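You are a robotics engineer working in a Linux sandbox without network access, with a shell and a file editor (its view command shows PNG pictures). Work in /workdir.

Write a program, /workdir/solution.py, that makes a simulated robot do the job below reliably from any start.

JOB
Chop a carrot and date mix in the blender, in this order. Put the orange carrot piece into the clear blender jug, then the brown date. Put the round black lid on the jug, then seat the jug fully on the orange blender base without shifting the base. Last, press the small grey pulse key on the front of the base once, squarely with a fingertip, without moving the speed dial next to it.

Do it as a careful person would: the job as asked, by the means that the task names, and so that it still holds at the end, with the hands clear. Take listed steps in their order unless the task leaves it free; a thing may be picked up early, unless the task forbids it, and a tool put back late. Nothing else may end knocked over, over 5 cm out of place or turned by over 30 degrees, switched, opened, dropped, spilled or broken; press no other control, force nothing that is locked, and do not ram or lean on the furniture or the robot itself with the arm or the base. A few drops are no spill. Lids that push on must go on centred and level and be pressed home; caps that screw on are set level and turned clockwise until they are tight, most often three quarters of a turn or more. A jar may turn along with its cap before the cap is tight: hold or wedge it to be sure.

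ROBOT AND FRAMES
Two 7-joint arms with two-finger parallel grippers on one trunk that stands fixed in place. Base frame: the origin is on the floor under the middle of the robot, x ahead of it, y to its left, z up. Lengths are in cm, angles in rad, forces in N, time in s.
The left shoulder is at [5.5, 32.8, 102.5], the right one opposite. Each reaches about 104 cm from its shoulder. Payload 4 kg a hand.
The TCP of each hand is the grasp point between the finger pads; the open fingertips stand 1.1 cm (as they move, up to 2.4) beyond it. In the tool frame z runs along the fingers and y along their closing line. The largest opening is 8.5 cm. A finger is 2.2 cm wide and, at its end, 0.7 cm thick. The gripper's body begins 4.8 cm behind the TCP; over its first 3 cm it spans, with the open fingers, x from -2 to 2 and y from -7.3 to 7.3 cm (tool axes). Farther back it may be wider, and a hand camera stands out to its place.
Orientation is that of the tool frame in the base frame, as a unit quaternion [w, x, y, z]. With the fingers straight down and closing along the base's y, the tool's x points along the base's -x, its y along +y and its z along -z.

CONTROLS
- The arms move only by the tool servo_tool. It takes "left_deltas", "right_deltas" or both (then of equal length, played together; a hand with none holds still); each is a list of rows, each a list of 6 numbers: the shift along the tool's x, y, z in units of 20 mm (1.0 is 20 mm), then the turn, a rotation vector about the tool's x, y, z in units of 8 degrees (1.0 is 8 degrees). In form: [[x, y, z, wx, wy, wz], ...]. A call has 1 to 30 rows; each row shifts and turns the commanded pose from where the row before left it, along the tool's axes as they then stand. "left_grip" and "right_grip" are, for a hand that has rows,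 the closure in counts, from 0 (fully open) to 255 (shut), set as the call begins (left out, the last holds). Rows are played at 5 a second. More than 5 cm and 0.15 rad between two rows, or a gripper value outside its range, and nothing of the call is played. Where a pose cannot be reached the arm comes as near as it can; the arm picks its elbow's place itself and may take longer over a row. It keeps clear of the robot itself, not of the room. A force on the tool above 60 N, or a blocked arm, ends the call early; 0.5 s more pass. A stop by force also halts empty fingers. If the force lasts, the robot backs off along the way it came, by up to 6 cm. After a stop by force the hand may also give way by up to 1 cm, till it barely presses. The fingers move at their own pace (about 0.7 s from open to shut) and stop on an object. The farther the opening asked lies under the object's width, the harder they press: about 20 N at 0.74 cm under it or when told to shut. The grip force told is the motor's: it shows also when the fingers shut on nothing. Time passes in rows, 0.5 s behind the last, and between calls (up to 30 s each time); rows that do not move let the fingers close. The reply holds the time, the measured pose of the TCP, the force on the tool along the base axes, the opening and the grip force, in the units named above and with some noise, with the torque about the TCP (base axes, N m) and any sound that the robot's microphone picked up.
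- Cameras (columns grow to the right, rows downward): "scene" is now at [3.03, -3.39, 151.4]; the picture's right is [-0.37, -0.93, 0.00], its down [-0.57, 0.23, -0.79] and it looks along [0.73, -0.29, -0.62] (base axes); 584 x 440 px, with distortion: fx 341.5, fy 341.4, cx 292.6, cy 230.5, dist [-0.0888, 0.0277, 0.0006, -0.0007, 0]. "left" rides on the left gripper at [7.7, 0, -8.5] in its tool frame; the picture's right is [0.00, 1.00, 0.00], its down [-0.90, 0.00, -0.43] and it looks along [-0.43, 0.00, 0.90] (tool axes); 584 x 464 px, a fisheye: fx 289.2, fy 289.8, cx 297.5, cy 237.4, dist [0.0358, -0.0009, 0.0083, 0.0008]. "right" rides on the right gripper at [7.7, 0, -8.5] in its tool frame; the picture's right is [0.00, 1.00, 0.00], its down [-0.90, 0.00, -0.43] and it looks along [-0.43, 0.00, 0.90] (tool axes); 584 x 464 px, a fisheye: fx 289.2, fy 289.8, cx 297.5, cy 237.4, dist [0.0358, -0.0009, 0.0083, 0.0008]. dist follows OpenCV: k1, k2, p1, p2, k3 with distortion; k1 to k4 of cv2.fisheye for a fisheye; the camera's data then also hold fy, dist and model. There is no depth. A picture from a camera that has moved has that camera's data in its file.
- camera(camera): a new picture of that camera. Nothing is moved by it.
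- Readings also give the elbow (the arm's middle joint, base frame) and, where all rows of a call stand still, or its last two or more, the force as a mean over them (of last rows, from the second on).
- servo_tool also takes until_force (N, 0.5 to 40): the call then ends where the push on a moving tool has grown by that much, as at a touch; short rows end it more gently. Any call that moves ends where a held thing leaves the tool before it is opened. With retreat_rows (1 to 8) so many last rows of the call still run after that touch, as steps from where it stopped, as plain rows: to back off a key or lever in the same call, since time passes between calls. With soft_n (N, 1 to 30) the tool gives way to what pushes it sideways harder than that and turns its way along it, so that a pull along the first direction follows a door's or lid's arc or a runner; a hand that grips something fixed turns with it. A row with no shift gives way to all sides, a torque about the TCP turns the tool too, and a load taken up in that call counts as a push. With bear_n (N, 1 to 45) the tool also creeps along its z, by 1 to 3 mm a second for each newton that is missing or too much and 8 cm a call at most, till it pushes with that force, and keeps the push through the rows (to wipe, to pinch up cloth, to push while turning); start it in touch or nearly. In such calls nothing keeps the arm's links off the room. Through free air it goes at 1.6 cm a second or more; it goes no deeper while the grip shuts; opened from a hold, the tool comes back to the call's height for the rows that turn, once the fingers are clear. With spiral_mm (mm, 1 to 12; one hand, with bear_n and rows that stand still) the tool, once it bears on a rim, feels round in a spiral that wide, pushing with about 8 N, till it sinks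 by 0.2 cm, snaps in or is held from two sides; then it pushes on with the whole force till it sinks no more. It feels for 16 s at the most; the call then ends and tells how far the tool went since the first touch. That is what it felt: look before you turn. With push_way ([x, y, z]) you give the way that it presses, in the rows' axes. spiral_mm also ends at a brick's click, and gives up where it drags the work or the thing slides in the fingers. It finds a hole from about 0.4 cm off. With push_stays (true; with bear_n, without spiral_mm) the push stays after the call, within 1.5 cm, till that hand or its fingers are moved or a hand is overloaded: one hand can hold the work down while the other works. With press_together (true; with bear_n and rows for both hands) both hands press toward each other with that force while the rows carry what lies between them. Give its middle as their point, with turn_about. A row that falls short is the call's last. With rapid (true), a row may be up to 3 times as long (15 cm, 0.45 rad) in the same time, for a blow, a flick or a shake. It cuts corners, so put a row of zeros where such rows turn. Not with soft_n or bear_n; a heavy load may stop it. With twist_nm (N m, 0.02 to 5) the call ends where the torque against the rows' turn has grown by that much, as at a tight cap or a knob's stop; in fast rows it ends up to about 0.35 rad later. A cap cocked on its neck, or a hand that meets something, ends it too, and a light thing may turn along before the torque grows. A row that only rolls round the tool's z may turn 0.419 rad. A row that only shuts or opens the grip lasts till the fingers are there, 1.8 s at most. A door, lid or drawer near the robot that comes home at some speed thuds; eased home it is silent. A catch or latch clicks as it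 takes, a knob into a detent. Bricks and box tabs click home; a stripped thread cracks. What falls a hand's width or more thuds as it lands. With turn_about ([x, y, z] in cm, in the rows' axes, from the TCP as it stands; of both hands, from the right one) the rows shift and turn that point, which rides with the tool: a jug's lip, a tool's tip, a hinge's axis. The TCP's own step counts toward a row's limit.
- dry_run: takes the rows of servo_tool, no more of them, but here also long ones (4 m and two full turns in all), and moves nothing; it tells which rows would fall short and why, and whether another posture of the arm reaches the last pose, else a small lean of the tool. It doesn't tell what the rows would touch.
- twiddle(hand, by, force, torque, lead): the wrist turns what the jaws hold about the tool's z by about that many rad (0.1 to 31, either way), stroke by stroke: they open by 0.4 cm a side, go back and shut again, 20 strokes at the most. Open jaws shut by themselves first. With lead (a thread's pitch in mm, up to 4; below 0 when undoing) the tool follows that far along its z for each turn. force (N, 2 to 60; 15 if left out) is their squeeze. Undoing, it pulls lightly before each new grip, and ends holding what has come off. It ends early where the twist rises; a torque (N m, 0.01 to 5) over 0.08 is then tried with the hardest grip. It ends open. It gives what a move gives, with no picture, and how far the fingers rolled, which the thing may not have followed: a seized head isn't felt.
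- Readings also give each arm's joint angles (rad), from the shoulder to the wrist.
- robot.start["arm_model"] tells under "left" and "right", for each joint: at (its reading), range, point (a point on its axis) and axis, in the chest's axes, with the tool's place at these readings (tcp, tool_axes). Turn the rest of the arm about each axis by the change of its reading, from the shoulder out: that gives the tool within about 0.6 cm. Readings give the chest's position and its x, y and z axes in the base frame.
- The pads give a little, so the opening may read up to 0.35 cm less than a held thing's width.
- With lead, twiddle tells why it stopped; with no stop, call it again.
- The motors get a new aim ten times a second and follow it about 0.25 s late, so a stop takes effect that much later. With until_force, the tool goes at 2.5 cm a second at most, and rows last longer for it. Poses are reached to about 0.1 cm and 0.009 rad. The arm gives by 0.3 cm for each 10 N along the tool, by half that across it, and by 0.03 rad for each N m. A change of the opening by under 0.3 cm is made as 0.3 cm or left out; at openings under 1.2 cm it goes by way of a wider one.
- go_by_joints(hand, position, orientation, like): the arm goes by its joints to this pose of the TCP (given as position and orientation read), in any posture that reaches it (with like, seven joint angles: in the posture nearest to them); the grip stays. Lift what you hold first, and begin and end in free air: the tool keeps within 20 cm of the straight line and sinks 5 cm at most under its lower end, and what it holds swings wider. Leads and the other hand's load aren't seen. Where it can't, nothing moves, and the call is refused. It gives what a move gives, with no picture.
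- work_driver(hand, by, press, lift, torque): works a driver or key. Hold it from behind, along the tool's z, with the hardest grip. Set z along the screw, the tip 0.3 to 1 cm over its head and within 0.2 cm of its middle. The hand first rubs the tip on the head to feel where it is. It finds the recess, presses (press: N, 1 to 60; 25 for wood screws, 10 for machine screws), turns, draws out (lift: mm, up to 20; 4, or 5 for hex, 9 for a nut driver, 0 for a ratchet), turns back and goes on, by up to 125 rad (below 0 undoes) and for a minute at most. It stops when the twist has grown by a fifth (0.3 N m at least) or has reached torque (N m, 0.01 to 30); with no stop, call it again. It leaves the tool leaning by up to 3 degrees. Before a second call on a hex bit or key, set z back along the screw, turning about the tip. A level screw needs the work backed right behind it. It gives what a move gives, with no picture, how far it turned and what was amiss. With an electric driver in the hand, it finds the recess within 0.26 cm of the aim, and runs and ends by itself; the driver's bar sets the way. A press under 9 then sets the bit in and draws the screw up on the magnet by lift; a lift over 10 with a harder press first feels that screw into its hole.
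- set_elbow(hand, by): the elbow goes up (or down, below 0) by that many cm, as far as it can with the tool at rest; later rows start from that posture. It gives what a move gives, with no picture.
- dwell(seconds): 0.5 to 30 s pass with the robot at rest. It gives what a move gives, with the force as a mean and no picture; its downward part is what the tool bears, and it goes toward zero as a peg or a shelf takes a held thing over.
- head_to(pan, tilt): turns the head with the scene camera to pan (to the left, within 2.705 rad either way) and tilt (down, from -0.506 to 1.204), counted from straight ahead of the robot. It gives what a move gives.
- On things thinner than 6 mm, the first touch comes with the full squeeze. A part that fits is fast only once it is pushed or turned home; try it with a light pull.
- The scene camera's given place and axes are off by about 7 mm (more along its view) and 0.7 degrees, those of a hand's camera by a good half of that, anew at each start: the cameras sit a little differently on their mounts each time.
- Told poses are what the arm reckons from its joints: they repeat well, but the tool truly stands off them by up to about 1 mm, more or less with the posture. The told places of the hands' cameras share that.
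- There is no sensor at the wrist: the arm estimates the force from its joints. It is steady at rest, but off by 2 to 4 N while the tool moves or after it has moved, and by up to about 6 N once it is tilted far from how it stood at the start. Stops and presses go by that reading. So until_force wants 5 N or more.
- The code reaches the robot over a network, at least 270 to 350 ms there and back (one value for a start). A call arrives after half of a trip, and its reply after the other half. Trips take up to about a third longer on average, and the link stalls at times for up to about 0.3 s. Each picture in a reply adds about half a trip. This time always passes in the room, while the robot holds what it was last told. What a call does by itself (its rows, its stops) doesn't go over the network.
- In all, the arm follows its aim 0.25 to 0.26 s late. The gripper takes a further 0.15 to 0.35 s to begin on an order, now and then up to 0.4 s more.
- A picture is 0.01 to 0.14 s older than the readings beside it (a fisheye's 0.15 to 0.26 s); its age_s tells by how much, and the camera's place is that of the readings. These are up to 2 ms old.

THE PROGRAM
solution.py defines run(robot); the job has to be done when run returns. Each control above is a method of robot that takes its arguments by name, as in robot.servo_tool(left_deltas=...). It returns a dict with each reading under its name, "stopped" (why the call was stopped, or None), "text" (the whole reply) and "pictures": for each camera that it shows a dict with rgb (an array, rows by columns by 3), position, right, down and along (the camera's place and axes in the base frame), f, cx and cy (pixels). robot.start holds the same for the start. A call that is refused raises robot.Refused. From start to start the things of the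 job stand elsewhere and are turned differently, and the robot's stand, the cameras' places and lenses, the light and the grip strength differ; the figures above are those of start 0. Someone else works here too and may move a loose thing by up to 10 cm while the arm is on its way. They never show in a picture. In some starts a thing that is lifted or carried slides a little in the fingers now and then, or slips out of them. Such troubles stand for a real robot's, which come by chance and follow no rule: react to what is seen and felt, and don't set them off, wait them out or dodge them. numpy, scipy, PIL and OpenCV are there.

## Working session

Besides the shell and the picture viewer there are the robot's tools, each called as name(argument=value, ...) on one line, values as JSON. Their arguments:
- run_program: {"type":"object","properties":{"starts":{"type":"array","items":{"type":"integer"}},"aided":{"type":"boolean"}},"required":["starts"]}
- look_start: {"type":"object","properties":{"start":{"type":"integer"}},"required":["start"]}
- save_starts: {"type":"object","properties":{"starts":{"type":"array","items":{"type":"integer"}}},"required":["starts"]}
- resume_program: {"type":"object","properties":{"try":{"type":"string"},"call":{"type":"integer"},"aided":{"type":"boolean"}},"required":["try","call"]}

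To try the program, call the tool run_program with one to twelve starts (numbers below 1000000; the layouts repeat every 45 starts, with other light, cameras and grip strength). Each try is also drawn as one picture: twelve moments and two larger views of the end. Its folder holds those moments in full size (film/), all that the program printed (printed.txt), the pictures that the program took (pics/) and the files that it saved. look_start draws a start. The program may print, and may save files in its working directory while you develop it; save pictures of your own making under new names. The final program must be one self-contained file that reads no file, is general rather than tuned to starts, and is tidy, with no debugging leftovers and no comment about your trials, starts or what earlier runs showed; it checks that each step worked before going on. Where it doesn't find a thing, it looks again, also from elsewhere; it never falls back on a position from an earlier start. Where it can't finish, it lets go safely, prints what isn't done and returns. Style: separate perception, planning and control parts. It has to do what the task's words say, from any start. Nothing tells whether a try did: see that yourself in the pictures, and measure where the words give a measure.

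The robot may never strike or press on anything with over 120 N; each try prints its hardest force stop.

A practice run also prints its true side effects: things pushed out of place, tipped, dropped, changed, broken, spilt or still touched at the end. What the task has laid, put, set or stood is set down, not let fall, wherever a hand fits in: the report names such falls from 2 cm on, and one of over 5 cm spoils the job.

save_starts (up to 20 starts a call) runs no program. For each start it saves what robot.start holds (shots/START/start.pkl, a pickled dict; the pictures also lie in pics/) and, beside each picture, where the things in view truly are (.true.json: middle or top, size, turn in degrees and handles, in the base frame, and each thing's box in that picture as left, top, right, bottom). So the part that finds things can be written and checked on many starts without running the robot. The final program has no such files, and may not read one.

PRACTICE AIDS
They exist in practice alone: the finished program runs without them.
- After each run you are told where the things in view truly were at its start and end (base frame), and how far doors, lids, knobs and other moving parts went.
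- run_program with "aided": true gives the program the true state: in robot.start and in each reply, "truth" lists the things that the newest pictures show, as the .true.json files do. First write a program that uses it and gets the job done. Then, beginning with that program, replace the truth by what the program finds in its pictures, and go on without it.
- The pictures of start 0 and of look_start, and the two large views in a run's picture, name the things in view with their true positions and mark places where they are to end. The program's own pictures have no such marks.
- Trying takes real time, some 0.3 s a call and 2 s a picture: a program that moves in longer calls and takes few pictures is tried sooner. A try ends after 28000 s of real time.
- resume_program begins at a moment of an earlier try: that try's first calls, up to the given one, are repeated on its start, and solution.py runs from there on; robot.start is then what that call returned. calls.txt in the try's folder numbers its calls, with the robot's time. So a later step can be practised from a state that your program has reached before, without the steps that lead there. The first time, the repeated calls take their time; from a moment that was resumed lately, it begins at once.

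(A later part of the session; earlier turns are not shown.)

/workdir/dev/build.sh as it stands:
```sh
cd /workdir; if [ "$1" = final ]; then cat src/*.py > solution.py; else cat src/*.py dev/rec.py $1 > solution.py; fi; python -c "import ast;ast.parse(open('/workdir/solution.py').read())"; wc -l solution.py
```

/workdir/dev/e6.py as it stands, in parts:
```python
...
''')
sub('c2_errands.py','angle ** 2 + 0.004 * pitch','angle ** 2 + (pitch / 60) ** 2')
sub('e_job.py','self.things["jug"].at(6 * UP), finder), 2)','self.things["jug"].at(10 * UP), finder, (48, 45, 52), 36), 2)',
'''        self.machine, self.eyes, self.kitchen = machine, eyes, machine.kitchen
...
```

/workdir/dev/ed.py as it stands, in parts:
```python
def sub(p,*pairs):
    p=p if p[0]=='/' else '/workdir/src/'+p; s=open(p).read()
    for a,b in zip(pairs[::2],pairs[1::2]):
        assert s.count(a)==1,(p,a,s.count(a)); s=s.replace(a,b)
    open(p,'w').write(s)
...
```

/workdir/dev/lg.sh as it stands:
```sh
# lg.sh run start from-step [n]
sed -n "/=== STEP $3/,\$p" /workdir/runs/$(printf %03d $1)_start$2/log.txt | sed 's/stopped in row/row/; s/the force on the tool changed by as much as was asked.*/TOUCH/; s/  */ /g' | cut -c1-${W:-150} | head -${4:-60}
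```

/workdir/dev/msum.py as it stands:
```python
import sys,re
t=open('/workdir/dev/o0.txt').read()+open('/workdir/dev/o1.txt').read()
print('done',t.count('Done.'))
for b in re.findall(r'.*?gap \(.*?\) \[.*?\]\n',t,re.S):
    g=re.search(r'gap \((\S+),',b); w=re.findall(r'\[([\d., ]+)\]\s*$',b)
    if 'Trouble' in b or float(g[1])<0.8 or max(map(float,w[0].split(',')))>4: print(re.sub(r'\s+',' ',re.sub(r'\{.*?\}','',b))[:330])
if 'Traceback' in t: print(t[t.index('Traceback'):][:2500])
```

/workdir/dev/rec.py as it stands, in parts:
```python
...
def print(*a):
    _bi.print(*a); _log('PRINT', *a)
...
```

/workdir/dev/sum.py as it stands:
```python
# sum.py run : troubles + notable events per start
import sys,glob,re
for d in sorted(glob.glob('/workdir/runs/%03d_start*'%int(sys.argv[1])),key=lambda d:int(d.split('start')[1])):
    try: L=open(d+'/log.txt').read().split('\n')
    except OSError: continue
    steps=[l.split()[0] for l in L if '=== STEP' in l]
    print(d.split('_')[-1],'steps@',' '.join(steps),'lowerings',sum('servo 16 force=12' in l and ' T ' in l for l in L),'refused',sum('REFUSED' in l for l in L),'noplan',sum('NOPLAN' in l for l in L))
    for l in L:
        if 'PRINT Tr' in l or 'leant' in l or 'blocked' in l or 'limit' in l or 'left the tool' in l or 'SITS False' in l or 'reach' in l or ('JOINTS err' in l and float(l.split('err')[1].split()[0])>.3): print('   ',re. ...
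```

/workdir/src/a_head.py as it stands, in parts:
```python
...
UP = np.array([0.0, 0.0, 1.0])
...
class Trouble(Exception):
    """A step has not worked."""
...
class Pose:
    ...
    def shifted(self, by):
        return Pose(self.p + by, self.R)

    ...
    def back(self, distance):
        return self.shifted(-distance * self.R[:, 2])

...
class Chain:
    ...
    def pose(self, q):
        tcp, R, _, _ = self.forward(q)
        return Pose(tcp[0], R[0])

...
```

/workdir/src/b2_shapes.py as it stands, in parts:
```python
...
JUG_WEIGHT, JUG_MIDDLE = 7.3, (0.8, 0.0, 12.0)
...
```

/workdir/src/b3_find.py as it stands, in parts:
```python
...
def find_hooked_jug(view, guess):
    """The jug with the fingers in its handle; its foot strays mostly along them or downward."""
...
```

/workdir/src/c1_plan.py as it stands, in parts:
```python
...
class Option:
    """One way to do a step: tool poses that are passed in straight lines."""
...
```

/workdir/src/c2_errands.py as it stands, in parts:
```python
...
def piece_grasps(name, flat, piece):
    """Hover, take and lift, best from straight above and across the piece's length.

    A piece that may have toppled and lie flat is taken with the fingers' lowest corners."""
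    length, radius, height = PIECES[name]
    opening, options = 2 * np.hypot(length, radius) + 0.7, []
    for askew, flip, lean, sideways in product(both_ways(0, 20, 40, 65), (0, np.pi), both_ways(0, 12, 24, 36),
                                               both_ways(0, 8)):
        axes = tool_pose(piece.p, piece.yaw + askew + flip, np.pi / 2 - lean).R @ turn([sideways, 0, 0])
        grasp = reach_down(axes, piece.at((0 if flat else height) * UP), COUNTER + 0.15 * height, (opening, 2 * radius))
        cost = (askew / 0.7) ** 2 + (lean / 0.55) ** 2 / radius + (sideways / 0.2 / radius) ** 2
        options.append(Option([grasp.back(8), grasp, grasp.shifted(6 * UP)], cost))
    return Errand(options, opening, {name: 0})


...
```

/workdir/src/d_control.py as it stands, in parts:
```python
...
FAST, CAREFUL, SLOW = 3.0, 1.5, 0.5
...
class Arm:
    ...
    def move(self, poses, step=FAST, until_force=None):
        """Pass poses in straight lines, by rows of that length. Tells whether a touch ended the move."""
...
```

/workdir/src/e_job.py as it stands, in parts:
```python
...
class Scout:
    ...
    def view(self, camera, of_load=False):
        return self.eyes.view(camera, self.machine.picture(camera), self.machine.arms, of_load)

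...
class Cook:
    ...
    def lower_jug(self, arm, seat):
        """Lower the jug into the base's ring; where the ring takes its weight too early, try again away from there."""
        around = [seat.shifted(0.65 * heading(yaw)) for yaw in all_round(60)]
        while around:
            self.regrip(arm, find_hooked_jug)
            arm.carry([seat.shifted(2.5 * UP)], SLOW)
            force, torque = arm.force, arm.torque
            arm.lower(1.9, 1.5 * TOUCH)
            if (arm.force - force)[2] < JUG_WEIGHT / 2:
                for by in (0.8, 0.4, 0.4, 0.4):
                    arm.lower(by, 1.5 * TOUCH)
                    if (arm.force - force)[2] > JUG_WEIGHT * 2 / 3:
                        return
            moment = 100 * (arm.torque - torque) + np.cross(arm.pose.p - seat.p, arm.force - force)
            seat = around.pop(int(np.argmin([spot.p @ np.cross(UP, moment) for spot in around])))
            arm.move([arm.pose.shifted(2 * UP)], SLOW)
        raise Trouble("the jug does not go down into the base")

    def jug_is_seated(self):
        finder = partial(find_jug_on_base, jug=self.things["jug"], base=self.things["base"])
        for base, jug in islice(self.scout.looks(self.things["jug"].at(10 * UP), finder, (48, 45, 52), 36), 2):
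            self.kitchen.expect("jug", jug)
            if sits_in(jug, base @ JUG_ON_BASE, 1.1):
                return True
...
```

```bash
cd /workdir && for r in 26 29 32; do python dev/sum.py $r | grep steps@ | cut -c1-110; done; W=170 sh dev/lg.sh 33 137 seat_jug 90 | tail -55
```

```text
start1 steps@ 0 11 52 106 158 290 329 lowerings 1 refused 0 noplan 0
start3 steps@ 0 5 43 95 174 307 341 lowerings 1 refused 0 noplan 0
start5 steps@ 0 15 53 115 164 300 336 lowerings 1 refused 3 noplan 0
start7 steps@ 0 16 64 118 190 279 322 lowerings 1 refused 3 noplan 0
start9 steps@ 0 16 54 102 149 267 302 lowerings 1 refused 2 noplan 0
start10 steps@ 0 13 56 95 165 252 288 lowerings 1 refused 0 noplan 0
start19 steps@ 0 6 57 124 173 306 347 lowerings 1 refused 0 noplan 0
start26 steps@ 0 6 48 102 169 300 332 lowerings 1 refused 0 noplan 0
start27 steps@ 0 5 42 92 134 229 262 lowerings 1 refused 0 noplan 0
start31 steps@ 0 7 44 85 151 242 272 lowerings 1 refused 0 noplan 0
start35 steps@ 0 5 45 84 133 228 259 lowerings 1 refused 0 noplan 0
start43 steps@ 0 7 51 107 161 248 282 lowerings 1 refused 0 noplan 0
start98 steps@ 0 6 48 96 170 263 297 lowerings 1 refused 0 noplan 0
start146 steps@ 0 16 66 130 211 339 375 lowerings 1 refused 2 noplan 0
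start192 steps@ 0 11 59 98 145 261 303 lowerings 1 refused 1 noplan 0
start239 steps@ 0 6 55 94 146 241 272 lowerings 1 refused 1 noplan 0
start287 steps@ 0 17 66 116 167 291 331 lowerings 1 refused 0 noplan 0
start336 steps@ 0 5 43 97 149 270 304 lowerings 1 refused 0 noplan 0
start384 steps@ 0 11 52 88 134 227 260 lowerings 1 refused 0 noplan 0
start435 steps@ 0 6 59 108 154 243 278 lowerings 1 refused 0 noplan 0
start482 steps@ 0 6 50 110 166 253 295 lowerings 1 refused 0 noplan 0
start531 steps@ 0 5 47 90 141 227 260 lowerings 1 refused 0 noplan 0
start579 steps@ 0 6 48 99 148 244 277 lowerings 1 refused 0 noplan 0
start626 steps@ 0 12 53 93 145 272 307 lowerings 1 refused 0 noplan 0
start1048 steps@ 0 12 52 92 162 282 316 lowerings 1 refused 0 noplan 0
start1053 steps@ 0 19 60 110 165 286 333 lowerings 1 refused 4 noplan 0
start1055 steps@ 0 7 51 93 148 236 280 lowerings 1 refused 2 noplan 0
start1057 steps@ 0 12 54 140 220 352 388 lowerings 1 refused 2 noplan 0
start1058 steps@ 0 11 60 105 158 283 320 lowerings 1 refused 2 noplan 0
start1060 steps@ 0 14 55 100 144 230 266 lowerings 1 refused 0 noplan 0
start1063 steps@ 0 6 46 107 163 296 330 lowerings 1 refused 0 noplan 0
start1064 steps@ 0 7 58 98 150 242 282 lowerings 1 refused 2 noplan 0
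start1069 steps@ 0 17 69 124 174 295 331 lowerings 1 refused 2 noplan 0
start1072 steps@ 0 12 70 126 173 257 300 lowerings 1 refused 0 noplan 0
start1073 steps@ 0 12 60 103 152 275 310 lowerings 1 refused 0 noplan 0
start1075 steps@ 0 12 58 97 149 283 320 lowerings 1 refused 0 noplan 0
 323 PRINT [-0.46 0.71 0. ]
 323 PIC 34 left eye [-16.3 -6.5 35.9]
 323 HELD 34 find_hooked_jug s0.67 n80 err [ 0.3 -0.06 -0.01] -0deg tilt 0.0/0
 326 L servo 7 [-5.1 -4.9 35.2] F [ 2.7 -1.3 -7.1] T [-0.46 -0.43 0.16] w 8.52
 330 L servo 16 force=12.0 [-5.1 -4.9 33.6] F [ 2.9 -2. -2.2] T [-0.14 -0.49 0.13] w 8.52
 332 L servo 5 [-5.1 -4.9 35.4] F [ 3.3 -0.9 -9.1] T [-0.42 -0.66 0.15] w 8.52
 332 PIC 35 left eye [-15.7 -4.9 34.2]
 332 HELD 35 find_hooked_jug s0.73 n83 err [-0.27 -0.13 0.01] -1deg tilt 0.1/1
 334 L servo 3 [-5.3 -5.5 35.1] F [ 2.9 0.3 -8.3] T [-0.36 -0.63 -0.12] w 8.52
 339 L servo 16 force=12.0 [-5.4 -5.4 33.4] F [ 3.2 -2. -0.6] T [-0.07 -0.36 0.1 ] w 8.52
 340 L servo 5 [-5.3 -5.4 35.4] F [ 2.5 0. -3.8] T [-0.01 -0.75 -0.13] w 8.52
 340 PIC 36 left eye [-15.9 -5.4 34.1]
 340 HELD 36 find_hooked_jug none
 340 PRINT Trouble: the jug does not lie right in the hand.
 347 L servo 24 [-24.5 14.7 37.3] F [ 4.3 -1.3 -1.8] T [ 0.03 -0.48 0.22] w 8.52
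 347 plan L cost 0.06 (0.00) lead 1 route None yaw -42 pitch -1 [ 0.91 0.78 0.4 2.12 2.41 1.21 -1.44]
 350 L servo 8 [-23.9 14.7 19.2] F [ 1.6 -0.6 -3.3] T [-0.01 -0.67 -0.06] w 8.52
 356 L servo 25 force=13.6 [-23.8 14.8 15.8] F [ 2.1 -0.4 -1. ] T [-0.15 -0.34 0.21] w 8.52
 358 L servo 7 [-24.5 14.7 15.8] F [ 2.7 -0.7 -2.8] w 8.52
 361 L servo 7 _grip=75 [-24.5 14.7 15.8] F [ 2.7 -0.8 -2.9] w 6.04
 362 L servo 4 [-25.3 15.6 15.7] F [ 4.4 -0.8 -1.7] w 6.04
 365 L servo 7 _grip=210 [-25.4 15.7 15.7] F [ 4. -1.5 -3.5] w 1.48
 367 L servo 5 [-29.4 19.3 15.5] F [ 3.4 -0.8 -2.1] w 1.48
 367 plan L cost 0.74 (0.12) lead None route 3 yaw -17 pitch 39 [ 0.5 0.88 0. 0.69 0.81 1.16 -1.2 ]
 370 L JOINTS err 0.02 q [ 1.14 0.78 0.22 2.16 2.42 1.46 -1.68] [-45.4 10.8 21.7] F [ 3.2 -0.2 -1.8] w 1.48
 375 L JOINTS err 0.02 q [ 0.57 0.48 0.12 1.31 1.58 1.23 -1.13] [-8.2 22.6 47.7] F [ 1.4 -1.3 -1.7] w 1.48
 378 L JOINTS err 0.01 q [ 0.5 0.88 0. 0.69 0.81 1.16 -1.2 ] [-12.7 4. 25.1] F [ 1. 0.7 -1.5] w 1.48
 378 plan L cost 0.12 (0.12) lead 1 route None yaw -17 pitch 39 [ 0.5 0.88 0.01 0.69 0.8 1.15 -1.2 ]
 379 L servo 2 [-12.7 3.9 25.2] F [ 1.4 0.1 -2.6] w 1.48
 382 L servo 7 _grip=0 [-12.7 3.9 25.2] F [ 0.4 0.2 -2.5] w 8.52
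 382 PIC 37 left eye [-14.1 4.5 35.8]
 382 see 37 l base none
 382 plan L cost 0.77 (0.05) lead 3 route None yaw -17 pitch 41 [ 0.41 0.99 -0.3 0.35 0.99 1.35 2.12]
 388 L servo 11 [-11.9 3.7 28.2] F [-0.1 -1.1 -2.2] w 8.52
 391 L servo 12 [-11. 3.4 28.1] F [ 0.4 -0.5 -1.7] w 8.52
 394 L servo 10 [-10.3 3.2 28.1] F [ 1.2 -1.3 -2.8] w 8.52
 394 PIC 38 left eye [-20.6 6.3 27.8]
 394 see 38 l base s0.62 n130 at [-0.3 0.1 -0.1] yaw 48 tilt 0.0
 399 L servo 7 _grip=255 [-10. 3.2 28. ] F [ 0.5 -0.8 -2.6] w 0.0
 399 plan L cost 0.98 (0.15) lead None route 3 yaw -43 pitch 12 [ 1.13 0.42 0.3 2.32 2.05 1.02 -1.13]
 403 L JOINTS err 0.01 q [0.65 0.69 0.06 0.83 1.09 1.41 1.45] [-15.7 13.5 39. ] F [ 1.1 -0.1 -2.5] w 0.0
 407 L JOINTS err 0.02 q [1.01 0.47 0.28 1.18 1.48 1.09 0.65] [-28.6 8.5 53.1] F [ 2.1 -0.1 -3. ] w 0.0
 413 L JOINTS err 0.00 q [ 1.13 0.42 0.3 2.32 2.05 1.02 -1.13] [-33.1 23.6 20.4] F [ 3.7 -1.8 -1.7] w 0.0
 413 plan L cost 0.27 (0.15) lead 1 route None yaw -43 pitch 12 [ 1.13 0.42 0.3 2.32 2.05 1.02 -1.13]
 414 L servo 2 [-33.1 23.6 20.4] F [ 2.7 -0.7 -1.6] w 0.0
 414 PIC 39 left eye [-43.7 23.7 21.5]
 414 see 39 l base s0.86 n131 at [ 0.3 -0. -0.2] yaw 48 tilt 0.0
 414 see 39 l jug none
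 414 PIC 40 scene eye [-73.4 57.3 66.4]
 414 see 40 s base s0.76 n167 at [ 0.9 -0.3 -0.7] yaw 48 tilt 0.0
 414 see 40 s jug none
 414 plan L cost 0.12 (0.00) lead 1 route None yaw -18 pitch 66 [ 0.71 0.38 0.34 1.08 0.21 1.45 -0.93]
 420 L servo 10 [-30.4 23.9 26.4] F [ 0.8 -0.7 -3.2] w 0.0
 423 L servo 10 [-27.7 24.2 32.3] F [ 0.2 -0.3 -1.1] w 0.0
 426 L servo 7 _grip=0 [-27.7 24.2 32.4] F [ 0.2 -0.3 -1. ] w 8.48
```

```bash
cd /workdir/dev && cat > /tmp/e1.py <<'EOF'
from ed import *
sub('c2_errands.py',
'''    A piece that may have toppled and lie flat is taken with the fingers' lowest corners."""''',
'''    A piece that may have toppled and lie flat is taken with the fingers upright, or with their lowest corners."""''',
'''        options.append(Option([grasp.back(8), grasp, grasp.shifted(6 * UP)], cost))''',
'''        options.append(Option([grasp.back(8), grasp, grasp.shifted(6 * UP)], cost + 6 * flat * abs(lean)))''')
sub('e_job.py',
'''            arm.move([arm.pose.shifted(2 * UP)], SLOW)
        raise Trouble("the jug does not go down into the base")
''',
'''            arm.move([arm.pose.shifted(2 * UP)], SLOW)
            if (arm.force - force)[2] > JUG_WEIGHT / 2 and not self.sees_jug_in_hand(arm):
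                return
        raise Trouble("the jug does not go down into the base")

    def sees_jug_in_hand(self, arm):
        return find_hooked_jug(self.scout.view(arm.side, of_load=True), arm.pose @ arm.load.grip) is not None
''')
EOF
./py /tmp/e1.py; cd /workdir; awk 'length>120{print FILENAME": "FNR}' src/*.py; (time sh dev/mall.sh >/dev/null) 2>&1 | grep real; python dev/msum.py | tail -8
```

```text
real	7m56.617s
done 45
```

```bash
cd /workdir && sh dev/build.sh final && wc -l solution.py && python -m pyflakes solution.py 2>&1 | head; grep -n -i -E "truth|open\(|pickle|debug|run 0|start [0-9]" solution.py; md5sum solution.py; rm -rf dev/src_034; cp -r src dev/src_034; python -c "
for s in [2025,2027,2031,2040,2051,2067,2082,2086,2091,2099,2108,2111]: print(s, s%45, end='; ')"
```

```text
2152 solution.py
2152 solution.py
python3.13: No module named pyflakes
30ca0bc4ace92f9a8b2161c5c04412b3  solution.py
2025 0; 2027 2; 2031 6; 2040 15; 2051 26; 2067 42; 2082 12; 2086 16; 2091 21; 2099 29; 2108 38; 2111 41; 
```

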